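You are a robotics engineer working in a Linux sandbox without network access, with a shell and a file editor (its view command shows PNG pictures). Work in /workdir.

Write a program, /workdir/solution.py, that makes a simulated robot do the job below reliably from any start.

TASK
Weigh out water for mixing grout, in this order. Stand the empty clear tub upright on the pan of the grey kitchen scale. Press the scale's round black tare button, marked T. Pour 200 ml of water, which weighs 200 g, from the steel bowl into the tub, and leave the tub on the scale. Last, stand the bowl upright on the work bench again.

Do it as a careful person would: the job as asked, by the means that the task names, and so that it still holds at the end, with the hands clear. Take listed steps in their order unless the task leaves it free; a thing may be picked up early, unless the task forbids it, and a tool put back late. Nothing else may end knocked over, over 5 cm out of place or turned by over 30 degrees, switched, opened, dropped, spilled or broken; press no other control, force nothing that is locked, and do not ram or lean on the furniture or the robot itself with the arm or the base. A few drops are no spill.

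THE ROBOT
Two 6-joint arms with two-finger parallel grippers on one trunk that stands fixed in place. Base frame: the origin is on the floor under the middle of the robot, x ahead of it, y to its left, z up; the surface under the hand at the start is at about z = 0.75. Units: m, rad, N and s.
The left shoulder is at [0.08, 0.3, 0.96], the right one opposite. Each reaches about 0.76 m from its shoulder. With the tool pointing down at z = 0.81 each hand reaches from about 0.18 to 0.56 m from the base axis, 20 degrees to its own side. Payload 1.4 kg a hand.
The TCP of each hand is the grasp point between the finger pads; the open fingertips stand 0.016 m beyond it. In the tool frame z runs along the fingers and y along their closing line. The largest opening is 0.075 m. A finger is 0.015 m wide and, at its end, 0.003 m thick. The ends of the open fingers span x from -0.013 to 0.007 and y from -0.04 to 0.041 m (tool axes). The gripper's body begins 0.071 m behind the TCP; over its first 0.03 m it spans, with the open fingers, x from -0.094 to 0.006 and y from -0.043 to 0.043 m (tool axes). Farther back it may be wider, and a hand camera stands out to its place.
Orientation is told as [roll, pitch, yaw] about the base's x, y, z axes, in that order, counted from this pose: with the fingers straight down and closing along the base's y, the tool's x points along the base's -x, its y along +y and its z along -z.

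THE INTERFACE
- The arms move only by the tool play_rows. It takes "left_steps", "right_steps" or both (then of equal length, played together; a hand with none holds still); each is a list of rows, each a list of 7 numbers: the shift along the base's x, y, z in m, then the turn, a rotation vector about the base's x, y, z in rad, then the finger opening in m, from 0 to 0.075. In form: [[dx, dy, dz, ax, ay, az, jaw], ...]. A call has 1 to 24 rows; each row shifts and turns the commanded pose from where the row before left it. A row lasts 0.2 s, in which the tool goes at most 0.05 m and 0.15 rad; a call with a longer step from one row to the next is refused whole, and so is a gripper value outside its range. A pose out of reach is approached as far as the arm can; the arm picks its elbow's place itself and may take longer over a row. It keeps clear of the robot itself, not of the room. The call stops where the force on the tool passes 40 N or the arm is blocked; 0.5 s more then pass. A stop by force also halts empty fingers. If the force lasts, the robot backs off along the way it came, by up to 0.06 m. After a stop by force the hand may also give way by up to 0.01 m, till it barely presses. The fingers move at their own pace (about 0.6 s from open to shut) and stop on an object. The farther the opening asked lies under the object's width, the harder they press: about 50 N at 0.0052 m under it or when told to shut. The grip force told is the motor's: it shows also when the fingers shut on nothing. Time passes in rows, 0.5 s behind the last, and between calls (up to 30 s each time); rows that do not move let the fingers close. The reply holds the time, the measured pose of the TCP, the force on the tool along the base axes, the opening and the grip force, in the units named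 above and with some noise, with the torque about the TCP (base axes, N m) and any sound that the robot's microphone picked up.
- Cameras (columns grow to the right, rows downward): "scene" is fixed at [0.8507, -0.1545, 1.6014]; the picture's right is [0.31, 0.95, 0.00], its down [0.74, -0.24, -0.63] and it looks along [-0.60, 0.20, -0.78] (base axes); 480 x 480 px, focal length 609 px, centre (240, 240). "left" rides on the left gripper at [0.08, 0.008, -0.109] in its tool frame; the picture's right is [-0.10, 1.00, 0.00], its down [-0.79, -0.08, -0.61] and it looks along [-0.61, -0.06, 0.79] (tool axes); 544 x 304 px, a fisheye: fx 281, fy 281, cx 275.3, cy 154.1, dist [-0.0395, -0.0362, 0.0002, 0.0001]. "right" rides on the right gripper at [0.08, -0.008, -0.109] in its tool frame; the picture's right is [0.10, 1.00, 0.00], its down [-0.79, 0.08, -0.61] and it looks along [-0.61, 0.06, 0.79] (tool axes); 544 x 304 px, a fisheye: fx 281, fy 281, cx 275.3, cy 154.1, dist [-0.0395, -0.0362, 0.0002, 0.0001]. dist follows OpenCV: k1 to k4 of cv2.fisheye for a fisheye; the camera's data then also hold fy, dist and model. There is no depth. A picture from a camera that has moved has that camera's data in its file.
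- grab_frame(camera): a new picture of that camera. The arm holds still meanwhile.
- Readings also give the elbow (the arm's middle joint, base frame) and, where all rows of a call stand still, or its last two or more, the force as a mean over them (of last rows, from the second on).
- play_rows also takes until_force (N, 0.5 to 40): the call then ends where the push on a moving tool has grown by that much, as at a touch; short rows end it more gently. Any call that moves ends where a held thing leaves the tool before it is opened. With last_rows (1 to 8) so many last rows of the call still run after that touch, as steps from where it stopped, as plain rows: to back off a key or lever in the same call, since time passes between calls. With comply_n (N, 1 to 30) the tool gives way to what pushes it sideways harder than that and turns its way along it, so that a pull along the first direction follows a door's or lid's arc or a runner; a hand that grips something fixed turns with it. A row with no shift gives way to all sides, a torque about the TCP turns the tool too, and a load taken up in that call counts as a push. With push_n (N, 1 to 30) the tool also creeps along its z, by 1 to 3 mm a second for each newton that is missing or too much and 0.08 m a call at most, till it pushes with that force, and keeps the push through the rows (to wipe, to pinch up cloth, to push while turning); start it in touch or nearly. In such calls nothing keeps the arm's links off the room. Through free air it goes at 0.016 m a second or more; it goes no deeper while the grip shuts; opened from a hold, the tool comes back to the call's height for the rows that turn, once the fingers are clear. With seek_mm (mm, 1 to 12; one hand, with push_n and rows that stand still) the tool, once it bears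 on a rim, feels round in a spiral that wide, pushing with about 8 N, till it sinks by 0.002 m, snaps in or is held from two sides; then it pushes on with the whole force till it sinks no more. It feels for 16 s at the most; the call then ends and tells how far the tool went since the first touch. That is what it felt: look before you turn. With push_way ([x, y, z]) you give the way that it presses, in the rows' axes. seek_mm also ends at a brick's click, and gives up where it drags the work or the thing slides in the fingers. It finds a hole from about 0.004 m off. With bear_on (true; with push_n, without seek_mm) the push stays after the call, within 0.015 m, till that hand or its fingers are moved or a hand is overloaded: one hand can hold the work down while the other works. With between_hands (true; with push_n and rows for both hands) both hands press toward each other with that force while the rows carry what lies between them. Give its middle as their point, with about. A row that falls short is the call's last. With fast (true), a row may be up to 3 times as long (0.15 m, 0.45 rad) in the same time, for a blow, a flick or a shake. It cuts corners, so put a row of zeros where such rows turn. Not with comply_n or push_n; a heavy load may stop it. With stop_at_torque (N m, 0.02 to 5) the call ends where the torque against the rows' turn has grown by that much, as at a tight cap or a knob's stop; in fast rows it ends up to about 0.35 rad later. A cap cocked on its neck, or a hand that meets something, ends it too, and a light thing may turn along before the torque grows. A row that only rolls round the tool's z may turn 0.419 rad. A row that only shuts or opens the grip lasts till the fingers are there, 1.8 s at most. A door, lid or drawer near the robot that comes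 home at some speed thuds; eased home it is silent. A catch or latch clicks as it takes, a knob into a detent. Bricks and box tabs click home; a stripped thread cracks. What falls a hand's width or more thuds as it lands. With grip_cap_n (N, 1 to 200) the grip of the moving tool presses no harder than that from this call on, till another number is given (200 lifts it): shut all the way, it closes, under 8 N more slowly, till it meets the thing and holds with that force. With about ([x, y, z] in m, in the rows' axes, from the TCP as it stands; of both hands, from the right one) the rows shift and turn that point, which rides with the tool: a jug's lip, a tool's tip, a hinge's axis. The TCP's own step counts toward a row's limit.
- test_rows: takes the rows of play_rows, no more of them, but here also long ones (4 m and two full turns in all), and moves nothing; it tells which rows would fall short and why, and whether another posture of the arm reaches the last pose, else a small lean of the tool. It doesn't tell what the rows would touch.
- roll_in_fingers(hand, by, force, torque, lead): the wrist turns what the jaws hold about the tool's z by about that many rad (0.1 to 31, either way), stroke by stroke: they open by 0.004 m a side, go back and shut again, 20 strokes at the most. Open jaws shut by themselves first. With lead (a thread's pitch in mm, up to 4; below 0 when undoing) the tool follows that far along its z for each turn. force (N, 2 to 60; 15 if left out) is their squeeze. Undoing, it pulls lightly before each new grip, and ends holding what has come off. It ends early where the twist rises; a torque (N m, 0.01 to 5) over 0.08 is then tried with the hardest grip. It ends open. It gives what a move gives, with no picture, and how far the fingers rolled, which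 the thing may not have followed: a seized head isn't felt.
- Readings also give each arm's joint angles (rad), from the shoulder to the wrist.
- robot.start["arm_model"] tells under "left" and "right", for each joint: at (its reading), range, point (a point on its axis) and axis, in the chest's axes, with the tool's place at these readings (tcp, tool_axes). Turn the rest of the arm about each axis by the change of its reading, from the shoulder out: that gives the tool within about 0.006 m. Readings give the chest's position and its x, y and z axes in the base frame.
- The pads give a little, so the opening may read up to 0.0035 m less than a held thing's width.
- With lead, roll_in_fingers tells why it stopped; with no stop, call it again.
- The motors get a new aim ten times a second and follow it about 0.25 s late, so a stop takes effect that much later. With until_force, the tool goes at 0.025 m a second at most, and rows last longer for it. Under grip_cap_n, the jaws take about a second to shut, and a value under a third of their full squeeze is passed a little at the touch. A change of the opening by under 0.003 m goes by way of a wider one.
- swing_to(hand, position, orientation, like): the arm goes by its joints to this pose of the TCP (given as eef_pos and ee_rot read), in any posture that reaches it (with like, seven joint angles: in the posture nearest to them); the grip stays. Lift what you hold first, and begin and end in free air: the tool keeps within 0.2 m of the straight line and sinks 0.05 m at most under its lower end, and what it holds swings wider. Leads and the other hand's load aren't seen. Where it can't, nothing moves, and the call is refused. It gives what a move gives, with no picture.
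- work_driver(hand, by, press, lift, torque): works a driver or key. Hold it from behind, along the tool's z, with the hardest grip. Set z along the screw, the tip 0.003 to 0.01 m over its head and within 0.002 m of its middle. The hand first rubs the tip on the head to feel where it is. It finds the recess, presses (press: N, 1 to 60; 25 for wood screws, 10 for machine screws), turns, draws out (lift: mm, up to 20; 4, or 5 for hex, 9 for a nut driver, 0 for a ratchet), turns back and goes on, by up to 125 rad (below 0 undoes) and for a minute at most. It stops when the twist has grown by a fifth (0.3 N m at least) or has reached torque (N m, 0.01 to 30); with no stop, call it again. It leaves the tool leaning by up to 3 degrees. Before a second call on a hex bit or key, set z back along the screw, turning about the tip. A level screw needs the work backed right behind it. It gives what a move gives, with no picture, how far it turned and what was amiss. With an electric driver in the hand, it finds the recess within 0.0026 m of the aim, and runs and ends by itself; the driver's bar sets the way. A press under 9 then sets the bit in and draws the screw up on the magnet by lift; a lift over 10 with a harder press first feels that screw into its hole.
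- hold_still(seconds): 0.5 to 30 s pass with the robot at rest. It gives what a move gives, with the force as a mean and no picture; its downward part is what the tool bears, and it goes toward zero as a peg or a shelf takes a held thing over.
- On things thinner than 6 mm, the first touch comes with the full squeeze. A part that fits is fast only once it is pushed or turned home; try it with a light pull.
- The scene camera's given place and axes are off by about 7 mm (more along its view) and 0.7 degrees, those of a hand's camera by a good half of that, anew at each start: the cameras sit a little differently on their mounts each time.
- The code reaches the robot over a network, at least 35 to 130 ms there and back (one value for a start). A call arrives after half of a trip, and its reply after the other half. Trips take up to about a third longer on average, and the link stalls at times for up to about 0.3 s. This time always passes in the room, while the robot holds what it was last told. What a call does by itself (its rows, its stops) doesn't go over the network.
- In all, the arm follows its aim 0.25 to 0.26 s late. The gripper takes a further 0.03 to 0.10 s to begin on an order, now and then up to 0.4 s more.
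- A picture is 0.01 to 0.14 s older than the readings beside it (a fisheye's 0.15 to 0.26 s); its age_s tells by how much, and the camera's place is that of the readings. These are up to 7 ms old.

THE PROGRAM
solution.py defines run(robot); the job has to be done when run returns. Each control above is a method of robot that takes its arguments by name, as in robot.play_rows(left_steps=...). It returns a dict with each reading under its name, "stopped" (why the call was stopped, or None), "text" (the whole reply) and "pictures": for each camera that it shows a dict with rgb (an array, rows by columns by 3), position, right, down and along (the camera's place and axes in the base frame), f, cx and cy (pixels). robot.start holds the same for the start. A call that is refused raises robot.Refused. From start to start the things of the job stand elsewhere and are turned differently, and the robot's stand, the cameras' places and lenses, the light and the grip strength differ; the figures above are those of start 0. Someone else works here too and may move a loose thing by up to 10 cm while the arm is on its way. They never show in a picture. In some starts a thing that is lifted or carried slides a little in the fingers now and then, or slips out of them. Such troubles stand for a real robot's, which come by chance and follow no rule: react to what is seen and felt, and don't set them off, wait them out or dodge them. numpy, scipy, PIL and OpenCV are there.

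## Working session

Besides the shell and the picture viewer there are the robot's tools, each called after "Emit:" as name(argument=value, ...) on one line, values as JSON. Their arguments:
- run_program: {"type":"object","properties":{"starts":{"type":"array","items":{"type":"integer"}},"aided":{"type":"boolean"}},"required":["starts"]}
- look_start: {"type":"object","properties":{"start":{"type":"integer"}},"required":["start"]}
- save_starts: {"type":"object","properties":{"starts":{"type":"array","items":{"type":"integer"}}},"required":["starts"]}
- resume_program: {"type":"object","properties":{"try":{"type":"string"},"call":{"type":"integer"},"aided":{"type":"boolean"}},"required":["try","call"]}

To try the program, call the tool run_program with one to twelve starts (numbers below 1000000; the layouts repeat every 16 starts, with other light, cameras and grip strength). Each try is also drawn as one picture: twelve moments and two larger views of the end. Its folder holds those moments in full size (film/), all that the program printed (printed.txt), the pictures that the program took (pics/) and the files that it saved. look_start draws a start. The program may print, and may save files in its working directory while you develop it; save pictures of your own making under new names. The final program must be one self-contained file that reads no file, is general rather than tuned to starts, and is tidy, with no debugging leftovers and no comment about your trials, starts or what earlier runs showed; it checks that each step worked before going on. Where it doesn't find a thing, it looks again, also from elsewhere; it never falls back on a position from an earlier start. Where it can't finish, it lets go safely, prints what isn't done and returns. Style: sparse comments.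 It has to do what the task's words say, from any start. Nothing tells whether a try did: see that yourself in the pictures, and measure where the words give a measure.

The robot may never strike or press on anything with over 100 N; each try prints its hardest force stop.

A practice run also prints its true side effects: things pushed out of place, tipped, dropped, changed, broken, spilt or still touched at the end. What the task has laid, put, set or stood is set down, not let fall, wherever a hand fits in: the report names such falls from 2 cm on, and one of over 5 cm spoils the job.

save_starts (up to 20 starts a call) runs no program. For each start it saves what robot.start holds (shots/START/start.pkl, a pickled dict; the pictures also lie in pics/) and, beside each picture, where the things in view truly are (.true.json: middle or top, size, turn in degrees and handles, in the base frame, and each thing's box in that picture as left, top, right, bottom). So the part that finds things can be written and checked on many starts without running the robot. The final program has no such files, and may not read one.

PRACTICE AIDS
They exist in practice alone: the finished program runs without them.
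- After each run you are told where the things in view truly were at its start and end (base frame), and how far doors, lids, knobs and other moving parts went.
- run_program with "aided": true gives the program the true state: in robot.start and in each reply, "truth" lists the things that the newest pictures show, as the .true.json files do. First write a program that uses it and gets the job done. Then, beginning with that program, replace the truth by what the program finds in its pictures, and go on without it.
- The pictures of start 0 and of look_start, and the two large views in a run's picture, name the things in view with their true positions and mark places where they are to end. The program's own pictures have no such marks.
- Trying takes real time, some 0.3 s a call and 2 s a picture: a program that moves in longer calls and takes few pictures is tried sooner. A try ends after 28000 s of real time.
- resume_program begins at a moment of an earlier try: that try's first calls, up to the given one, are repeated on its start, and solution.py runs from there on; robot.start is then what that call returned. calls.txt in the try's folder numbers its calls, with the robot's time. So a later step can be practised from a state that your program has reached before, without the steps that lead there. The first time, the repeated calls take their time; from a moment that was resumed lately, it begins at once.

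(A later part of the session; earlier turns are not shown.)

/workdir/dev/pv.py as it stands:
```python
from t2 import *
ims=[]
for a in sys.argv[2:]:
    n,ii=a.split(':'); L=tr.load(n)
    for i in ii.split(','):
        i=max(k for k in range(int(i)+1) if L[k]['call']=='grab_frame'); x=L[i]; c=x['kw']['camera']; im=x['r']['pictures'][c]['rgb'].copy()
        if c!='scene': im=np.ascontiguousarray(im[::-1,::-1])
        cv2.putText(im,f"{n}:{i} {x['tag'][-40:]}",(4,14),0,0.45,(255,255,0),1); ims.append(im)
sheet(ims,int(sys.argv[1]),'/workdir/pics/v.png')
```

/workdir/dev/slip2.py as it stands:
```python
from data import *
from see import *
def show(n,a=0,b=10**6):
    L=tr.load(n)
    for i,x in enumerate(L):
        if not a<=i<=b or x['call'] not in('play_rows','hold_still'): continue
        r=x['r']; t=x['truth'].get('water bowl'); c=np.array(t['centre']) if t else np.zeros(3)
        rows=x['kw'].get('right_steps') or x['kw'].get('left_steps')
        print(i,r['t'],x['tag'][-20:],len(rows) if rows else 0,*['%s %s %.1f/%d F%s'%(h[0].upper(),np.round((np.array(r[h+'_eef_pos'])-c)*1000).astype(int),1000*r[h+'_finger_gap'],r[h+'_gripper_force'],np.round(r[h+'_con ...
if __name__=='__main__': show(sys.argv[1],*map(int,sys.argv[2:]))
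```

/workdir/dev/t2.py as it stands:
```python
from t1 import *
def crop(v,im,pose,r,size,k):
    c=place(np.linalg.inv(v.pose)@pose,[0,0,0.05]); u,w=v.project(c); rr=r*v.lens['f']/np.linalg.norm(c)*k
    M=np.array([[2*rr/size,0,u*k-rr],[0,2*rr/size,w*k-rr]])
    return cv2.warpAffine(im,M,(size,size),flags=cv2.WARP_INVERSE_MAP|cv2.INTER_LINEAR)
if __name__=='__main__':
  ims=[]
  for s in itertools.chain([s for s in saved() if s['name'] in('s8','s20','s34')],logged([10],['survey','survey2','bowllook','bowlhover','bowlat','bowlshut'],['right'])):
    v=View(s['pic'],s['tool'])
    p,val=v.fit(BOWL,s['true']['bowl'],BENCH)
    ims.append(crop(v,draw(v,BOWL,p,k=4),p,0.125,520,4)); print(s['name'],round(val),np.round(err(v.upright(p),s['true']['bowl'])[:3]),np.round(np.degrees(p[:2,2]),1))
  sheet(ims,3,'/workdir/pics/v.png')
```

```bash
cd /workdir/dev; python slip2.py 24.38 60 400 | cut -c1-220 | head -120
```

```text
66 83.5 .add_water.take_bowl 22 L [-73  72 150] 59.8/0 F[-1  3  0] R [-25 -90  98] 60.4/0 F[1 0 1] [ 0.369 -0.323  0.795] 0 left hand out of reach, approached as far as the arm can: ro
71 85.8 .add_water.take_bowl 6 L [-82  -6  86] 59.8/0 F[-4  9  0] R [ -5 -77  80] 60.4/0 F[ 3 -2  0] [ 0.369 -0.323  0.795] 0
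72 88.1 .add_water.take_bowl 9 L [-82 -12  22] 59.8/0 F[0 0 2] R [ -3 -77  14] 60.4/0 F[ 0 -1  3] [ 0.369 -0.323  0.795] 0
73 89.3 .add_water.take_bowl 1 L [-82 -19  22] 59.8/0 F[0 0 2] R [ -3 -85  14] 15.2/51 F[ 0 -2  3] [ 0.369 -0.316  0.795] 0
74 90.4 .add_water.take_bowl 1 L [-74 -13  22] 16.1/51 F[0 4 2] R [ -8 -84  13] 15.2/52 F[-1 -4  2] [ 0.373 -0.32   0.796] 1
75 92.6 work.add_water.carry 8 L [-72   1  35] 11.2/51 F[-2  5 -3] R [-15 -82  19] 15.2/52 F[  3  -4 -11] [ 0.364 -0.332  0.807] 5
76 94.1 work.add_water.carry 4 L [-72   7  33] 9.5/51 F[-2  4 -2] R [-14 -81  21] 15.3/52 F[  3  -4 -10] [ 0.372 -0.335  0.825] 5
77 95.2 k.add_water.set_down 3 L [-71   7  32] 9.5/51 F[-1  1  2] R [-13 -81  20] 15.2/52 F[ 2 -3 -4] [ 0.371 -0.334  0.814] 5
78 96.0 k.add_water.set_down 1 L [-73   6  31] 9.5/52 F[-5  7  2] R [-13 -82  20] 15.2/52 F[ 3 -2 -5] [ 0.373 -0.332  0.808] 4
79 98.3 k.add_water.set_down 9 L [-76   4  26] 10.0/52 F[-4  9  5] R [-15 -82  15] 15.2/51 F[ 2 -5  4] [ 0.378 -0.332  0.796] 2
80 99.3 k.add_water.set_down 1 L [-91   1  29] 50.2/0 F[-1  4  3] R [-17 -67  13] 49.9/0 F[-1  0  2] [ 0.38  -0.334  0.795] 0
82 101.7 stand_tub.watch.rise 8 L [-90   2 153] 50.2/0 F[-3  9 -2] R [-15 -65 148] 49.9/0 F[-1  0 -3] [ 0.378 -0.334  0.795] 0
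83 104.4 stand_tub.watch.rise 11 L [-89 327 187] 0.2/40 F[-2  1  0] R [-14 -65 149] 49.9/0 F[ 0  0 -2] [ 0.378 -0.334  0.795] 0
84 107.2 work.stand_tub.watch 11 L [ -5 468 180] 0.2/40 F[-4  2 -2] R [-36  52 233] 0.0/37 F[-3  0 -2] [ 0.378 -0.334  0.795] 0
92 116.9 finish.work.watch 2 L [ -5 468 180] 0.2/40 F[-3  1 -1] R [-36  52 233] 0.0/38 F[-2  0 -2] [ 0.378 -0.334  0.795] 0
102 122.0 _bowl_near.take_bowl 9 L [ -4 468 180] 0.2/39 F[-3  1 -1] R [-23 -87  97] 60.2/0 F[1 0 1] [ 0.378 -0.334  0.795] 0
105 123.5 _bowl_near.take_bowl 4 L [ -4 468 180] 0.2/40 F[-4  2  0] R [ -5 -75  80] 60.2/0 F[ 4 -1  2] [ 0.378 -0.334  0.795] 0
106 125.9 _bowl_near.take_bowl 9 L [ -5 468 180] 0.2/40 F[-3  1 -1] R [ -3 -76  13] 60.2/0 F[0 0 2] [ 0.378 -0.334  0.795] 0
107 127.2 _bowl_near.take_bowl 1 L [ -5 460 180] 0.2/40 F[-4  2 -1] R [ -2 -84  12] 14.5/52 F[-2  0  2] [ 0.378 -0.326  0.796] 1
108 128.8 draw_bowl_near.carry 5 L [  9 460 178] 0.2/39 F[-3  1 -1] R [ -1 -83  15] 14.5/51 F[ 1  0 -8] [ 0.365 -0.326  0.797] 4
109 129.9 draw_bowl_near.carry 3 L [  7 462 172] 0.2/40 F[-3  2 -1] R [  0 -83  16] 14.5/52 F[ -2   1 -10] [ 0.367 -0.328  0.803] 4
110 131.3 w_bowl_near.set_down 4 L [ 10 436 170] 0.2/40 F[-3  1  0] R [ -1 -82  17] 14.5/51 F[ 2 -2 -8] [ 0.364 -0.302  0.805] 4
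111 132.4 w_bowl_near.set_down 3 L [  0 434 165] 0.2/40 F[-2  2 -1] R [ -2 -82  16] 14.5/51 F[ 2 -2 -8] [ 0.374 -0.3    0.81 ] 3
112 135.4 w_bowl_near.set_down 12 L [  4 430 180] 0.2/40 F[-3  2  0] R [ -2 -84  14] 14.4/52 F[-2 -2  4] [ 0.37  -0.296  0.796] 2
113 137.2 w_bowl_near.set_down 1 L [  5 432 180] 0.2/39 F[-2  1 -1] R [ -1 -83  15] 50.5/0 F[0 0 0] [ 0.369 -0.298  0.795] 0
114 139.3 bowl_near.watch.rise 8 L [  5 432 180] 0.2/40 F[-3  2 -1] R [ -1 -80 150] 50.5/0 F[ 0  1 -1] [ 0.369 -0.298  0.795] 0
115 141.1 draw_bowl_near.watch 6 L [  5 432 180] 0.2/40 F[-2  1 -1] R [-29  16 232] 0.0/40 F[-4  0 -3] [ 0.369 -0.298  0.795] 0
124 149.2 .add_water.take_bowl 22 L [-74  54 114] 60.0/0 F[ 1 -2  2] R [-25 -88  98] 59.7/0 F[1 0 2] [ 0.369 -0.298  0.795] 0
129 151.5 .add_water.take_bowl 4 L [-81  -8  90] 60.0/0 F[ 1 -1  2] R [ -5 -76  79] 59.7/0 F[ 5 -4  1] [ 0.369 -0.298  0.795] 0
130 153.9 .add_water.take_bowl 9 L [-81 -10  20] 60.0/0 F[-1  0  3] R [ -4 -77  13] 59.7/0 F[0 0 3] [ 0.369 -0.298  0.795] 0
131 155.0 .add_water.take_bowl 1 L [-82 -17  19] 60.0/0 F[0 0 2] R [ -3 -83  13] 14.0/52 F[-1 -1  3] [ 0.37  -0.291  0.796] 1
132 156.2 .add_water.take_bowl 1 L [-77  -5  22] 12.3/52 F[0 2 3] R [-15 -82  12] 14.8/51 F[ 0 -4  1] [ 0.38  -0.301  0.796] 2
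133 158.3 work.add_water.carry 8 L [-69   2  34] 10.7/52 F[-3  3 -2] R [-16 -80  19] 14.5/52 F[  3  -2 -10] [ 0.362 -0.307  0.807] 5
134 159.7 work.add_water.carry 4 L [-68   1  33] 10.5/51 F[ 0 -6 -2] R [-13 -80  19] 14.4/52 F[  1  -3 -11] [ 0.37  -0.308  0.824] 5
135 162.8 work.add_water.carry 13 L [-69   3  34] 9.8/52 F[-2  1 -2] R [-12 -81  22] 14.1/52 F[  0   1 -12] [ 0.336 -0.287  0.953] 5
136 163.8 work.add_water.carry 2 L [-69   2  33] 9.8/52 F[ 2 -9  1] R [-11 -81  23] 14.0/52 F[ 4  0 -7] [ 0.333 -0.286  0.961] 5
139 169.6 work.add_water.carry 20 L [-66 -20  27] 9.9/51 F[ 1 -7 -2] R [  8 -85  21] 14.2/51 F[-1  0 -5] [ 0.371 -0.027  0.965] 4
140 170.4 work.add_water.carry 1 L [-67 -18  27] 9.9/51 F[ 3 -9  0] R [  7 -85  22] 14.2/52 F[ 0  3 -3] [ 0.373 -0.026  0.964] 4
141 174.2 k.add_water.pour.tip 16 L [-45 -25  61] 9.6/51 F[-5  2 -6] R [ 13 -88   7] 14.1/52 F[-10   0  -8] [ 0.356 -0.018  0.952] 31
142 175.1 add_water.pour.carry 2 L [-45 -25  61] 9.6/52 F[-3  1 -5] R [ 13 -88   7] 14.1/52 F[-6 -1 -6] [ 0.357 -0.018  0.952] 31
143 176.1 add_water.pour.carry 2 L [-44 -26  63] 9.6/51 F[-3  3 -4] R [ 13 -89   6] 14.1/52 F[0 3 0] [ 0.361 -0.023  0.943] 32
148 177.4 ter.pour.trickle.tip 1 L [-44 -26  62] 9.6/51 F[-2  0 -3] R [ 13 -88   6] 14.1/51 F[ 2  3 -1] [ 0.361 -0.023  0.943] 32
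151 178.4 ter.pour.trickle.tip 1 L [-44 -26  63] 9.6/52 F[-4  1 -5] R [ 12 -88   5] 14.1/52 F[ 0  1 -2] [ 0.362 -0.024  0.943] 32
154 179.3 ter.pour.trickle.tip 1 L [-43 -26  64] 9.5/51 F[-2  1 -5] R [ 12 -88   5] 14.1/51 F[-1  2 -2] [ 0.36  -0.023  0.941] 34
155 180.4 k.add_water.pour.tip 3 L [-50 -23  58] 9.2/52 F[ 2 -2 -1] R [ 13 -89  13] 13.3/52 F[ 6  2 -2] [ 0.36  -0.023  0.945] 27
156 182.6 k.add_water.pour.tip 8 L [-68 -19  34] 8.9/51 F[ 5 -5 -2] R [  7 -90  29] 13.4/52 F[ 2  2 -5] [ 0.375 -0.025  0.944] 7
157 183.5 k.add_water.set_down 2 L [-68 -19  34] 8.9/52 F[ 6 -4 -3] R [  7 -89  30] 13.4/51 F[-2  0 -7] [ 0.373 -0.025  0.948] 7
158 184.7 k.add_water.set_down 3 L [-69 -18  31] 8.9/51 F[ 4 -4 -2] R [  6 -89  30] 13.4/52 F[ 0  0 -5] [ 0.374 -0.024  0.959] 6
159 189.9 k.add_water.set_down 23 L [-70   7  37] 9.3/51 F[-5  9 -4] R [-10 -81  43] 7.4/52 F[-2  2 -7] [ 0.337 -0.282  0.957] 7
160 190.8 k.add_water.set_down 2 L [-69   8  37] 9.4/51 F[-1  6 -2] R [ -8 -79  46] 7.1/52 F[ 2 -2 -4] [ 0.334 -0.29   0.951] 9
161 194.4 k.add_water.set_down 15 L [-71   7  38] 9.4/52 F[-5  9 -1] R [ -7 -79  48] 7.1/52 F[ 0 -3 -1] [ 0.373 -0.309  0.8  ] 10
162 195.3 k.add_water.set_down 2 L [-72   6  36] 9.3/52 F[-6 14  1] R [ -8 -79  47] 7.1/52 F[-7  0  4] [ 0.377 -0.309  0.799] 9
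163 198.2 k.add_water.set_down 10 L [-77  -1  26] 8.8/52 F[0 1 3] R [-11 -86  33] 8.1/52 F[-8 -2 15] [ 0.394 -0.301  0.796] 2
164 199.7 k.add_water.set_down 1 L [-89 -10  23] 49.8/0 F[0 0 3] R [-11 -78  14] 49.6/0 F[ 1 -1  2] [ 0.383 -0.298  0.795] 0
166 201.8 stand_tub.watch.rise 8 L [-94  -7 139] 49.7/0 F[-3  6 -4] R [-18 -74 148] 49.6/0 F[-2  1 -2] [ 0.382 -0.298  0.795] 0
167 204.6 stand_tub.watch.rise 11 L [-90 288 184] 0.2/40 F[ 3 -5  3] R [-18 -74 148] 49.6/0 F[-1  0 -2] [ 0.382 -0.298  0.795] 0
168 207.3 work.stand_tub.watch 11 L [ -8 432 178] 0.2/40 F[-6  2 -2] R [-41  18 231] 0.1/40 F[-2 -1 -4] [ 0.382 -0.298  0.795] 0
176 214.0 finish.work.watch 2 L [ -8 432 178] 0.2/40 F[-4  2 -2] R [-40  18 232] 0.1/40 F[-3 -1 -3] [ 0.382 -0.298  0.795] 0
186 221.8 .add_water.take_bowl 22 L [-71  54 113] 59.9/0 F[ 1 -3  2] R [-23 -87  95] 60.5/0 F[0 0 2] [ 0.382 -0.298  0.795] 0
191 224.0 .add_water.take_bowl 4 L [-79  -7  88] 59.9/0 F[-4  8  1] R [ -3 -76  78] 60.5/0 F[ 4 -2  0] [ 0.382 -0.298  0.795] 0
192 226.3 .add_water.take_bowl 9 L [-79  -9  19] 59.9/0 F[-3  6  2] R [ -3 -76  11] 60.5/0 F[ 0 -1  2] [ 0.382 -0.298  0.795] 0
193 227.5 .add_water.take_bowl 1 L [-81 -17  19] 59.9/0 F[0 2 2] R [ -4 -84  10] 15.5/52 F[ 0 -2  2] [ 0.384 -0.29   0.795] 1
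194 228.6 .add_water.take_bowl 1 L [-78   6  23] 7.0/52 F[0 2 2] R [-25 -79   7] 17.3/52 F[ 0 -4  0] [ 0.403 -0.311  0.796] 2
195 229.6 .add_water.take_bowl 1 L [-93   1  23] 50.2/1 F[1 0 2] R [-21 -67  10] 50.3/0 F[ 0 -1  1] [ 0.402 -0.31   0.795] 0
197 231.7 stand_tub.watch.rise 8 L [-96   5 142] 50.0/0 F[ 1 -2 -4] R [-21 -65 148] 50.3/0 F[ 1 -2 -1] [ 0.399 -0.309  0.795] 0
198 234.5 stand_tub.watch.rise 11 L [-107  298  182] 0.0/24 F[-1  1 -1] R [-21 -65 148] 50.3/0 F[ 1  0 -2] [ 0.399 -0.309  0.795] 0
199 237.2 work.stand_tub.watch 11 L [-26 441 177] 0.0/25 F[-6  1 -2] R [-57  28 233] 0.2/40 F[-2  0 -3] [ 0.399 -0.309  0.795] 0
207 244.1 finish.work.watch 2 L [-25 441 177] 0.0/25 F[-4  2 -2] R [-57  28 234] 0.2/40 F[-2  0 -3] [ 0.399 -0.309  0.795] 0
217 249.0 _bowl_near.take_bowl 8 L [-25 441 177] 0.0/25 F[-4  1 -2] R [-22 -87  95] 60.1/0 F[-2  1  2] [ 0.399 -0.309  0.795] 0
220 250.6 _bowl_near.take_bowl 4 L [-25 441 177] 0.0/24 F[-3  1 -2] R [ -2 -75  77] 60.1/0 F[ 5 -3  1] [ 0.399 -0.309  0.795] 0
221 252.9 _bowl_near.take_bowl 9 L [-25 441 177] 0.0/25 F[-4  0 -1] R [ -1 -75  12] 60.1/0 F[-1  0  2] [ 0.399 -0.309  0.795] 0
222 254.1 _bowl_near.take_bowl 1 L [-29 430 177] 0.0/25 F[-3  1 -2] R [ -4 -85  12] 15.3/52 F[-1  0  1] [ 0.403 -0.298  0.795] 1
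223 255.7 draw_bowl_near.carry 5 L [-18 431 175] 0.0/25 F[-2  2 -1] R [ -4 -84  14] 15.3/51 F[ 1  0 -7] [ 0.392 -0.299  0.797] 3
224 256.8 draw_bowl_near.carry 3 L [-16 432 170] 0.0/25 F[-4  1 -1] R [ -3 -85  16] 15.3/52 F[ 0  1 -9] [ 0.39  -0.3    0.802] 4
225 258.2 w_bowl_near.set_down 4 L [  5 427 166] 0.0/25 F[-3  1 -2] R [ -3 -85  16] 15.3/52 F[ 3  0 -7] [ 0.369 -0.295  0.806] 4
226 259.3 w_bowl_near.set_down 3 L [ -1 428 164] 0.0/25 F[-3  2 -1] R [ -4 -85  15] 15.3/52 F[ 5 -2 -6] [ 0.375 -0.296  0.808] 2
227 262.3 w_bowl_near.set_down 12 L [  1 427 176] 0.0/25 F[-2  1 -2] R [ -4 -84  12] 15.3/51 F[-3 -2  5] [ 0.373 -0.295  0.796] 1
228 264.1 w_bowl_near.set_down 1 L [  2 428 177] 0.0/24 F[-3  1 -1] R [ -3 -84  13] 50.4/0 F[1 0 0] [ 0.372 -0.296  0.795] 0
229 266.2 bowl_near.watch.rise 8 L [  2 428 177] 0.0/24 F[-2  1 -1] R [ -2 -80 146] 50.4/0 F[-2  1 -3] [ 0.372 -0.296  0.795] 0
230 268.0 draw_bowl_near.watch 6 L [  2 428 177] 0.0/24 F[-2  0  0] R [-31  14 230] 0.2/35 F[-3 -1 -3] [ 0.372 -0.296  0.795] 0
239 276.0 .add_water.take_bowl 22 L [-74  53 111] 59.9/0 F[ 0 -1  3] R [-24 -87  95] 60.1/0 F[0 0 1] [ 0.372 -0.296  0.795] 0
244 278.3 .add_water.take_bowl 4 L [-82  -9  87] 59.9/0 F[-2  7  2] R [ -3 -75  79] 60.1/0 F[ 4 -2  0] [ 0.372 -0.296  0.795] 0
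245 280.6 .add_water.take_bowl 9 L [-82 -11  17] 59.9/0 F[ 1 -1  1] R [ -2 -75  12] 60.1/0 F[ 0 -1  2] [ 0.372 -0.296  0.795] 0
246 281.8 .add_water.take_bowl 1 L [-83 -20  17] 59.9/0 F[1 0 2] R [ -4 -84  12] 15.3/52 F[ 0 -2  2] [ 0.375 -0.286  0.795] 1
247 282.9 .add_water.take_bowl 1 L [-79  -3  15] 15.9/51 F[1 3 3] R [-17 -82   9] 15.5/51 F[-1 -3  1] [ 0.386 -0.298  0.796] 3
248 285.1 work.add_water.carry 8 L [-79   2  16] 14.7/51 F[ 0  2 -2] R [-20 -80  13] 15.1/52 F[ 0 -2 -9] [ 0.377 -0.3    0.815] 5
249 286.3 work.add_water.carry 3 L [-80   2  14] 14.4/52 F[ 3 -8 -3] R [-20 -80  14] 15.2/51 F[ 1 -2 -9] [ 0.385 -0.303  0.832] 6
250 289.5 work.add_water.carry 13 L [-78   2  12] 14.3/51 F[ 1  3 -3] R [-18 -80  14] 15.2/52 F[ 1 -2 -9] [ 0.349 -0.284  0.968] 7
251 290.2 work.add_water.carry 1 L [-79   2  11] 14.2/52 F[ 4 -8  2] R [-19 -80  15] 15.2/51 F[ 2 -2 -3] [ 0.348 -0.283  0.975] 9
254 296.3 work.add_water.carry 20 L [-79  -7  18] 7.2/51 F[ 1 -4 -1] R [ -5 -84  18] 15.2/52 F[-4 -3 -6] [ 0.381 -0.034  0.962] 4
255 297.1 work.add_water.carry 1 L [-79  -8  19] 7.2/52 F[ 1 -2 -3] R [ -4 -84  19] 15.2/51 F[-5 -3 -8] [ 0.385 -0.03   0.963] 4
256 298.0 k.add_water.set_down 2 L [-79  -8  19] 7.2/51 F[ 1 -2 -2] R [ -4 -84  19] 15.2/51 F[-2 -2 -6] [ 0.385 -0.03   0.963] 4
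257 298.8 k.add_water.set_down 1 L [-79  -8  18] 7.2/52 F[ 0 -2 -3] R [ -4 -84  19] 15.2/51 F[ 0 -2 -5] [ 0.385 -0.03   0.964] 4
258 303.9 k.add_water.set_down 23 L [-76  14  24] 6.8/52 F[-5  9 -3] R [-18 -79  19] 14.3/51 F[ 0  0 -6] [ 0.345 -0.284  0.97 ] 4
259 304.9 k.add_water.set_down 2 L [-75  13  26] 6.8/52 F[-4  7  1] R [-17 -78  20] 14.3/51 F[ 1 -1 -5] [ 0.343 -0.289  0.963] 4
260 308.4 k.add_water.set_down 15 L [-75  11  24] 7.1/52 F[-5  9  2] R [-17 -80  19] 14.3/52 F[ 3 -2 -3] [ 0.382 -0.309  0.813] 4
261 309.2 k.add_water.set_down 1 L [-75  12  25] 7.1/52 F[-8 12  0] R [-18 -80  19] 14.3/52 F[ 2 -3 -3] [ 0.383 -0.308  0.806] 4
262 311.6 k.add_water.set_down 9 L [-78  10  23] 6.8/52 F[-4  6  5] R [-19 -80  14] 14.9/52 F[-2 -6 10] [ 0.385 -0.309  0.796] 2
263 312.5 k.add_water.set_down 1 L [-93   5  20] 49.9/0 F[-1  3  3] R [-18 -64  10] 49.9/0 F[0 0 4] [ 0.386 -0.31   0.795] 0
265 314.7 stand_tub.watch.rise 8 L [-89   6 141] 49.9/0 F[-1  2 -2] R [-15 -61 145] 49.8/0 F[-1  1 -3] [ 0.383 -0.309  0.795] 0
266 317.4 stand_tub.watch.rise 11 L [-89 300 184] 0.0/39 F[ 3 -5  2] R [-15 -61 145] 49.8/0 F[-1  0 -2] [ 0.383 -0.309  0.795] 0
267 320.1 work.stand_tub.watch 11 L [ -4 442 176] 0.0/40 F[-5  2 -2] R [-42  29 230] 0.2/36 F[-3 -1 -2] [ 0.383 -0.309  0.795] 0
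275 327.9 finish.work.watch 2 L [ -3 442 176] 0.0/39 F[-4  1 -2] R [-42  29 230] 0.2/36 F[-1 -1 -1] [ 0.383 -0.309  0.795] 0
285 336.2 .add_water.take_bowl 22 L [-73  54 103] 60.4/0 F[-4  9 -3] R [-24 -87  96] 59.8/0 F[1 0 2] [ 0.383 -0.309  0.795] 0
290 338.4 .add_water.take_bowl 4 L [-80  -9  83] 60.4/0 F[ 6 -8  2] R [ -2 -75  76] 59.8/0 F[ 3 -2  0] [ 0.383 -0.309  0.795] 0
291 340.8 .add_water.take_bowl 9 L [-81 -10  16] 60.4/0 F[0 0 2] R [ -2 -76  11] 59.8/0 F[-1  0  1] [ 0.383 -0.309  0.795] 0
292 342.0 .add_water.take_bowl 1 L [-84 -19  15] 60.4/0 F[-1  1  1] R [ -5 -84  11] 15.3/51 F[ 0 -2  2] [ 0.388 -0.299  0.795] 1
293 343.1 .add_water.take_bowl 1 L [-80   1  15] 15.6/51 F[0 4 2] R [-21 -81   8] 16.1/51 F[-2 -3  1] [ 0.4   -0.314  0.796] 2
294 345.3 work.add_water.carry 8 L [-80   2  16] 14.9/52 F[-4  8 -1] R [-18 -80  16] 15.2/51 F[ 0 -1 -9] [ 0.385 -0.313  0.81 ] 6
295 346.6 work.add_water.carry 4 L [-80   2  14] 14.4/52 F[-2  4 -2] R [-18 -81  16] 15.2/51 F[  0  -1 -11] [ 0.398 -0.315  0.831] 7
296 349.8 work.add_water.carry 13 L [-79   4  12] 14.4/52 F[ 0  2 -3] R [-18 -79  16] 15.2/52 F[ 0  0 -8] [ 0.366 -0.297  0.966] 8
297 350.5 work.add_water.carry 1 L [-80   6  10] 13.6/52 F[  6 -11   2] R [-19 -79  17] 15.1/52 F[ 3 -5 -3] [ 0.361 -0.297  0.972] 10
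300 356.4 work.add_water.carry 21 L [-79 -16   6] 13.5/51 F[ 3 -4 -2] R [ -1 -85  17] 14.8/52 F[-2 -3 -6] [ 0.379 -0.025  0.973] 10
301 357.4 work.add_water.carry 2 L [-80 -16   5] 13.5/52 F[ 3 -4 -1] R [ -2 -86  18] 14.8/52 F[-6 -3 -7] [ 0.387 -0.022  0.973] 11
302 361.1 k.add_water.pour.tip 16 L [-67 -17  48] 12.9/52 F[-7  6 -8] R [  1 -88   7] 14.8/52 F[-10  -3  -6] [ 0.377 -0.02   0.954] 18
303 362.1 add_water.pour.carry 2 L [-67 -17  48] 12.9/52 F[-3  4 -6] R [  0 -87   7] 14.8/51 F[-6 -1 -5] [ 0.377 -0.02   0.954] 18
304 363.1 add_water.pour.carry 2 L [-66 -18  49] 12.9/52 F[2 0 0] R [  1 -87   7] 14.8/51 F[-6 -1 -2] [ 0.378 -0.022  0.946] 19
309 364.2 ter.pour.trickle.tip 1 L [-64 -18  52] 12.8/52 F[-5  4 -8] R [  2 -88   7] 14.8/52 F[-10  -3  -5] [ 0.377 -0.023  0.939] 21
312 365.1 ter.pour.trickle.tip 1 L [-63 -18  54] 12.8/52 F[-7  6 -8] R [  1 -87   5] 14.8/51 F[-7 -2 -4] [ 0.379 -0.024  0.94 ] 23
315 366.1 ter.pour.trickle.tip 1 L [-62 -19  56] 12.8/51 F[-3  4 -7] R [  2 -87   5] 14.8/52 F[-7 -1 -4] [ 0.379 -0.024  0.939] 24
```

```bash
cd /workdir/dev; python rep.py 24.47 | cut -c1-260 | head -40; grep -h "held" <(python rep.py 22 23 24 13) | cut -c1-200
```

```text
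== 024_start47
9 3.3 finish.survey | scale s 126 l 104 r 131 | tub ['scene3', 'left4', 'right5'] [[108, 108], [87, 67], [119, 119]] 107(-1 -1 1 0°) 86(-2 -9 -6 1°) 119(-3 3 -1 2°) at [0.352 0.193] 0
16 19.7 finish.carry_tub.reach_tub | scale s 128 r 129 | tub ['scene12', 'right13'] [[104, 55], [119, 75]] 104(-1 -1 1 0°) 118(-2 3 0 1°) at [0.352 0.193] 0
26 30.2 finish.carry_tub.regard | scale s 128 r 130 | held ['scene22', 'right23'] 75 err (-10 -29 34 -1°) lean 2 true 23 vs expected [-14  -4 -12  -1   3  -6] gap 0.0155
32 36.6 finish.carry_tub.regard | scale s 120 r 127 | held ['scene28', 'right29'] 62 err (-7 -11 -1 -2°) lean 28 true 36 vs expected [  4  43 -23  17  -2  -2] gap 0.0155
45 51.8 finish.watch | scale s 103 l 98 r 66 | tub ['scene39', 'left40', 'right41'] [[95, 62], [73, 61], [75, 68]] 95(-1 0 1 1°) 73(2 -5 -7 -1°) 75(3 -4 -2 -1°) at [ 0.442 -0.086] 0
46 51.8 upset ["the tub doesn't stand on the pan"]
54 59.4 finish.watch | scale s 103 l 109 r 55 | tub ['scene48', 'left49', 'right50'] [[96, 63], [68, 51], [95, 77]] 95(-1 0 0 1°) 67(0 -2 -3 0°) 94(-1 2 -3 0°) at [ 0.442 -0.086] 0
61 67.8 finish.carry_tub.reach_tub | scale s 102 r 55 | tub ['scene57', 'right58'] [[87, 59], [96, 78]] 87(-1 0 0 1°) 95(1 1 -3 1°) at [ 0.442 -0.086] 0
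71 78.5 finish.carry_tub.regard | scale s 101 r 61 | held ['scene67'] 75 err (-1 2 4 2°) lean 1 true 2 vs expected [-2  0 -2 -1 -1 -3] gap 0.0147
77 82.1 finish.carry_tub.regard | scale s 54 r 59 | held ['scene73'] 74 err (-3 0 1 -1°) lean 0 true 1 vs expected [-6 -1 -4  1  2 -2] gap 0.0147
90 94.8 finish.watch | scale s 101 l 114 r 59 | tub ['scene84', 'left85', 'right86'] [[93, 55], [61, 48], [48, 40]] 92(-2 -2 -1 -1°) 61(0 -2 -2 0°) 48(-3 -13 -5 -85°) at [ 0.451 -0.16 ] 0
102 112.2 finish.tare.watch | scale r 50 s 101 l 112 r 58 | grams [(0.88, 518), (0.94, 518), (0.26, -3)]
103 112.2 upset ["the scale isn't tared"]
111 116.0 finish.watch | scale s 102 l 112 r 58 | tub ['scene105', 'left106', 'right107'] [[92, 54], [62, 47], [50, 50]] 91(-1 -1 1 0°) 62(0 -2 -2 0°) 50(0 1 -2 1°) at [ 0.451 -0.16 ] 0
123 137.8 finish.tare.watch | scale r 45 s 101 l 111 r 59 | grams [(0.88, 518), (0.94, 518), (0.27, -3)]
124 137.8 upset ["the scale isn't tared"]
132 141.5 finish.watch | scale s 101 l 111 r 59 | tub ['scene126', 'left127', 'right128'] [[93, 56], [63, 49], [49, 49]] 93(-3 -2 -1 -1°) 62(0 -2 -2 0°) 49(1 -13 -6 -87°) at [ 0.451 -0.16 ] 0
144 162.1 finish.tare.watch | scale r 49 s 101 l 111 r 59 | grams [(0.88, 518), (0.94, 518), (0.23, -3)]
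145 162.1 upset ["the scale isn't tared"]
153 165.7 finish.watch | scale s 100 l 112 r 59 | tub ['scene147', 'left148', 'right149'] [[92, 53], [62, 49], [49, 48]] 92(-1 -1 1 -1°) 61(0 -2 -3 -1°) 49(-1 1 -1 2°) at [ 0.451 -0.16 ] 0
165 186.0 finish.tare.watch | scale r 48 s 102 l 112 r 61 | grams [(0.88, 518), (0.93, 518), (0.3, -1)]
166 186.0 upset ["the scale isn't tared"]
174 188.4 finish.watch | scale s 101 l 112 r 60 | tub ['scene168', 'left169', 'right170'] [[92, 55], [63, 40], [49, 48]] 92(-2 -2 -1 -1°) 62(0 -2 -2 -1°) 48(0 -11 -4 -87°) at [ 0.451 -0.16 ] 0
186 206.5 finish.tare.watch | scale r 45 s 100 l 113 r 60 | grams [(0.88, 518), (0.93, 518), (0.27, -3)]
187 206.5 upset ["the scale isn't tared"]
195 209.1 finish.watch | scale s 101 l 112 r 58 | tub ['scene189', 'left190', 'right191'] [[93, 54], [61, 49], [50, 48]] 92(-3 -2 -1 -1°) 61(0 -2 -3 -1°) 49(-2 -12 -5 -86°) at [ 0.451 -0.16 ] 0
207 227.9 finish.tare.watch | scale r 49 s 100 l 113 r 59 | grams [(0.88, 518), (0.94, 518), (0.26, -3)]
208 227.9 upset ["the scale isn't tared"]
216 230.4 finish.watch | scale s 100 l 113 r 60 | tub ['scene210', 'left211', 'right212'] [[94, 54], [61, 48], [50, 50]] 93(-3 -2 -1 -1°) 61(-1 -2 -2 0°) 50(-1 -17 -8 -87°) at [ 0.451 -0.16 ] 0
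228 248.1 finish.tare.watch | scale r 45 s 102 l 112 r 58 | grams [(0.88, 518), (0.94, 518), (0.31, -1)]
229 248.1 upset ["the scale isn't tared"]
{'rest': 520, 'restpic': 169} end 248.1 calls 129 pictures 70
26 30.5 finish.carry_tub.regard | scale s 134 r 129 | held ['scene22', 'right23'] 142 err (2 4 2 -1°) lean 2 true 1 vs expected [ 8  4 -6  2  0  0] gap 0.014
32 38.0 finish.carry_tub.regard | scale s 125 r 121 | held ['scene28', 'right29'] 126 err (2 4 2 1°) lean 6 true 7 vs expected [  0  24 -13   5   1   1] gap 0.0139
26 30.1 finish.carry_tub.regard | scale s 125 r 121 | held ['scene22', 'right23'] 147 err (2 7 3 0°) lean 2 true 2 vs expected [ 2  9 -1  2  0 -2] gap 0.0145
32 36.5 finish.carry_tub.regard | scale s 116 r 121 | held ['scene28', 'right29'] 138 err (3 4 2 0°) lean 2 true 1 vs expected [ 6 -5  0 -3 -2  0] gap 0.0145
26 31.2 finish.carry_tub.regard | scale s 114 r 131 | held ['scene22', 'right23'] 160 err (3 0 4 0°) lean 2 true 2 vs expected [-1  3 -1  1 -1  1] gap 0.0149
32 37.6 finish.carry_tub.regard | scale s 77 r 124 | held ['scene28', 'right29'] 130 err (1 -1 3 -1°) lean 6 true 6 vs expected [-3  6 -7  5  1  0] gap 0.0148
26 29.8 finish.carry_tub.regard | scale s 126 r 132 | held ['scene22', 'right23'] 198 err (2 3 4 0°) lean 2 true 2 vs expected [-2  7  1  1  1 -1] gap 0.0142
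32 36.9 finish.carry_tub.regard | scale s 119 r 125 | held ['scene28', 'right29'] 165 err (2 2 1 1°) lean 2 true 2 vs expected [ 2 -6 -4 -1 -2  0] gap 0.0141
26 31.5 finish.carry_tub.regard | scale s 125 r 131 | held ['scene22', 'right23'] 205 err (-10 0 3 1°) lean 3 true 3 vs expected [-2  2 -4  3 -1 -1] gap 0.0146
32 38.7 finish.carry_tub.regard | scale s 113 r 126 | held ['scene28', 'right29'] 143 err (-2 0 1 1°) lean 9 true 10 vs expected [13 15 -5  7 -5  1] gap 0.0145
26 31.0 finish.carry_tub.regard | scale s 132 r 128 | held ['scene22', 'right23'] 191 err (1 6 0 0°) lean 2 true 2 vs expected [-9  6 -5  2  0 -2] gap 0.013
32 38.4 finish.carry_tub.regard | scale s 120 r 124 | held ['scene28', 'right29'] 144 err (5 1 6 1°) lean 4 true 4 vs expected [10 13 -2  2 -2  1] gap 0.013
26 30.4 finish.carry_tub.regard | scale s 125 r 129 | held ['scene22', 'right23'] 150 err (-3 3 2 0°) lean 2 true 3 vs expected [-5  7 -3  1 -1 -5] gap 0.0143
32 36.8 finish.carry_tub.regard | scale s 69 r 123 | held ['scene28', 'right29'] 136 err (-2 3 -2 0°) lean 1 true 1 vs expected [ 3 -2 -2 -1 -1  0] gap 0.0143
26 33.3 finish.carry_tub.regard | scale s 123 r 126 | held ['scene22', 'right23'] 156 err (3 5 2 -1°) lean 2 true 2 vs expected [ 7  8 -2  1  0  0] gap 0.0141
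32 39.6 finish.carry_tub.regard | scale s 107 r 120 | held ['scene28', 'right29'] 130 err (5 5 3 0°) lean 2 true 2 vs expected [ 6  7 -3  1  0  1] gap 0.014
26 29.7 finish.carry_tub.regard | scale s 128 r 134 | held ['scene22', 'right23'] 160 err (-6 -1 3 1°) lean 3 true 3 vs expected [ 3  0 -3  3 -1 -1] gap 0.0137
32 36.0 finish.carry_tub.regard | scale s 120 r 126 | held ['scene28', 'right29'] 165 err (-3 1 0 1°) lean 1 true 1 vs expected [ 0  4 -1 -1  0  0] gap 0.0137
26 31.2 finish.carry_tub.regard | scale s 125 r 130 | held ['scene22', 'right23'] 161 err (4 -2 0 -1°) lean 2 true 2 vs expected [-3 -1 -3  1  0 -3] gap 0.0142
32 37.9 finish.carry_tub.regard | scale s 100 r 125 | held ['scene28', 'right29'] 141 err (6 -1 1 1°) lean 1 true 1 vs expected [ 1  2 -2  1  1  1] gap 0.0142
26 32.1 finish.carry_tub.regard | scale s 128 r 131 | held ['scene22', 'right23'] 181 err (-2 0 3 0°) lean 1 true 1 vs expected [ 1 -4 -3  0  1  0] gap 0.0145
32 37.8 finish.carry_tub.regard | scale s 119 r 124 | held ['scene28', 'right29'] 171 err (-1 3 1 0°) lean 1 true 1 vs expected [ 4  1  1 -1 -2  1] gap 0.0145
26 30.2 finish.carry_tub.regard | scale s 128 r 130 | held ['scene22', 'right23'] 75 err (-10 -29 34 -1°) lean 2 true 23 vs expected [-14  -4 -12  -1   3  -6] gap 0.0155
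32 36.6 finish.carry_tub.regard | scale s 120 r 127 | held ['scene28', 'right29'] 62 err (-7 -11 -1 -2°) lean 28 true 36 vs expected [  4  43 -23  17  -2  -2] gap 0.0155
71 78.5 finish.carry_tub.regard | scale s 101 r 61 | held ['scene67'] 75 err (-1 2 4 2°) lean 1 true 2 vs expected [-2  0 -2 -1 -1 -3] gap 0.0147
77 82.1 finish.carry_tub.regard | scale s 54 r 59 | held ['scene73'] 74 err (-3 0 1 -1°) lean 0 true 1 vs expected [-6 -1 -4  1  2 -2] gap 0.0147
26 31.1 finish.carry_tub.regard | scale s 117 r 126 | held ['scene22', 'right23'] 127 err (2 8 5 1°) lean 2 true 1 vs expected [ 8  2 -1  1  2  1] gap 0.0141
32 38.3 finish.carry_tub.regard | scale s 107 r 121 | held ['scene28', 'right29'] 112 err (4 10 2 0°) lean 5 true 6 vs expected [15 15 -7  4 -4  0] gap 0.0141
26 31.0 finish.carry_tub.regard | scale s 134 r 133 | held ['scene22', 'right23'] 144 err (8 1 2 1°) lean 15 true 17 vs expected [ 29  28 -39  13  -9   5] gap 0.0156
32 37.9 finish.carry_tub.regard | scale s 120 r 128 | held ['scene28', 'right29'] 169 err (5 0 2 0°) lean 6 true 6 vs expected [ 0  2 -2  4 -2 -1] gap 0.0151
34 38.4 finish.carry_tub.regard | scale s 128 r 128 | held ['scene30', 'right31'] 191 err (-7 2 2 0°) lean 1 true 1 vs expected [-1 -1 -2  0  0 -1] gap 0.0142
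40 44.7 finish.carry_tub.regard | scale s 114 r 123 | held ['scene36', 'right37'] 159 err (-3 1 2 1°) lean 2 true 3 vs expected [ 3  7 -3  1  0  1] gap 0.0142
26 30.3 finish.carry_tub.regard | scale s 111 r 125 | held ['scene22', 'right23'] 180 err (-1 6 1 1°) lean 2 true 2 vs expected [-5  9 -1  1  0  1] gap 0.0139
32 36.7 finish.carry_tub.regard | scale s 101 r 119 | held ['scene28', 'right29'] 152 err (1 4 2 -1°) lean 2 true 2 vs expected [-1  2 -1  0  0 -1] gap 0.0139
26 48.2 carry_tub.regard | scale s 114 r 125 | held ['scene22', 'right23'] 175 err (1 2 2 1°) lean 0 true 1 vs expected [-1  2  1  0 -1  0] gap 0.0137
32 56.9 carry_tub.regard | scale s 75 r 120 | held ['scene28', 'right29'] 120 err (4 4 4 0°) lean 4 true 5 vs expected [ 2 10 -1  2  0 -1] gap 0.0136
75 120.8 regard | scale s 100 | held ['scene73'] 96 err (-7 -7 -12) lean 5 true 2 vs expected [ -5  -8 -17  -5  -1  -3] gap 0.014
  ! 76 125.6 work.add_water.bring ['stopped in row 12 (right hand): the held thing left the tool; the commanded pose is now the measured one']
26 47.1 carry_tub.regard | scale s 130 r 129 | held ['scene22', 'right23'] 174 err (-9 2 -1 0°) lean 1 true 1 vs expected [ 2  0 -6  1  0  0] gap 0.0138
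32 56.4 carry_tub.regard | scale s 123 r 125 | held ['scene28', 'right29'] 155 err (-5 2 0 1°) lean 5 true 6 vs expected [  3  24 -10   4   2   0] gap 0.0138
77 121.8 regard | scale s 123 | held ['scene75'] 117 err (0 3 1) lean 2 true 1 vs expected [ 2  6 -7  1  1 -3] gap 0.0127
87 134.1 regard | scale s 74 | held ['scene85'] 73 err (-5 5 -3) lean 4 true 1 vs expected [-7 -1 -4 -2  3  0] gap 0.0127
191 197.2 regard | scale s 121 | held ['scene189'] 110 err (-2 4 -2) lean 3 true 5 vs expected [ 4  0  2  2 -3  0] gap 0.0126
26 47.7 carry_tub.regard | scale s 25 r 126 | held ['right23'] 92 err (-4 4 3 2°) lean 2 true 1 vs expected [-6  5  1  1  2 -1] gap 0.0143
32 55.2 carry_tub.regard | scale s 27 r 118 | held ['right29'] 62 err (2 4 10 0°) lean 4 true 2 vs expected [ 9 -3  6 -2 -4 -1] gap 0.0143
71 110.2 carry_tub.regard | scale s 34 r 121 | held ['right68'] 77 err (11 12 -1 1°) lean 3 true 2 vs expected [ -3  11 -11   2   2  -1] gap 0.0149
77 115.1 carry_tub.regard | scale s 25 r 120 | held ['right74'] 72 err (12 12 -5 2°) lean 0 true 1 vs expected [ 3  2 -3  0  0  1] gap 0.0149
26 47.6 carry_tub.regard | scale s 125 r 128 | held ['scene22', 'right23'] 136 err (-1 0 1 0°) lean 19 true 21 vs expected [  4  42 -38  19  -3  -5] gap 0.0155
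32 56.7 carry_tub.regard | scale s 76 r 120 | held ['scene28', 'right29'] 153 err (-2 0 0 0°) lean 5 true 5 vs expected [ 0  3 -4  3  0 -1] gap 0.0154
75 121.2 regard | scale s 115 | held ['scene73'] 91 err (-2 -3 -2) lean 7 true 6 vs expected [ -1 -12 -11  -6  -1  -2] gap 0.0139
89 146.0 regard | scale s 114 | held ['scene87'] 84 err (0 1 3) lean 3 true 4 vs expected [ 5  3 -1  0 -4 -2] gap 0.0127
124 188.2 regard | scale s 114 | held ['scene122'] 93 err (0 -1 2) lean 5 true 3 vs expected [ 1 -7 -5 -4  0 -1] gap 0.0133
138 214.2 regard | scale s 114 | held ['scene136'] 77 err (0 0 3) lean 1 true 2 vs expected [ 1  0  0 -1 -1  0] gap 0.0133
173 253.7 regard | scale s 114 | held ['scene171'] 135 err (4 6 11) lean 18 true 18 vs expected [ -5 -22 -36 -20   5  -6] gap 0.0078
205 292.1 regard | scale s 102 | held ['scene203'] 100 err (6 11 14) lean 13 true 13 vs expected [ 15 -11 -25 -13  -7  -8] gap 0.0071
219 319.8 regard | scale s 101 | held ['scene217'] 93 err (6 11 15) lean 6 true 6 vs expected [ 10   1 -10  -2  -6  -4] gap 0.0069
254 362.3 regard | scale s 102 | held ['scene252'] 84 err (5 8 10) lean 4 true 3 vs expected [ 4  5 -6 -3 -1 -1] gap 0.0119
268 389.4 regard | scale s 102 | held ['scene266'] 102 err (7 11 14) lean 12 true 12 vs expected [  7 -18 -22 -12  -4  -6] gap 0.0058
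303 429.9 regard | scale s 102 | held ['scene301'] 77 err (3 5 7) lean 3 true 3 vs expected [ 5  4 -4 -3  1 -3] gap 0.0125
317 456.4 regard | scale s 102 | held ['scene315'] 81 err (6 10 12) lean 1 true 2 vs expected [2 4 3 0 1 2] gap 0.0125
```

```bash
cd /workdir/dev; python pv.py 2 24.47:22,23,28,29; ls ../runs/024_start47; cat ../runs/024_start47/calls.txt | head -30
```

```text
calls.txt
film
film.png
log.pkl
pics
printed.txt
solution.py
1 1.4 s play_rows
2 3.3 s play_rows
3 3.4 s grab_frame
4 3.4 s grab_frame
5 3.5 s grab_frame
6 17.3 s test_rows
7 19.7 s play_rows
8 19.7 s grab_frame
9 19.8 s grab_frame
10 23.8 s test_rows
11 26.0 s play_rows
12 27.1 s play_rows
13 29.1 s play_rows
14 30.2 s play_rows
15 30.3 s grab_frame
16 30.3 s grab_frame
17 36.6 s play_rows
18 36.7 s grab_frame
19 36.7 s grab_frame
20 41.2 s play_rows
21 42.7 s play_rows
22 46.5 s play_rows
23 47.6 s play_rows
24 49.2 s play_rows
25 51.8 s play_rows
26 51.8 s grab_frame
27 51.9 s grab_frame
28 51.9 s grab_frame
29 59.4 s play_rows
30 59.4 s grab_frame
```

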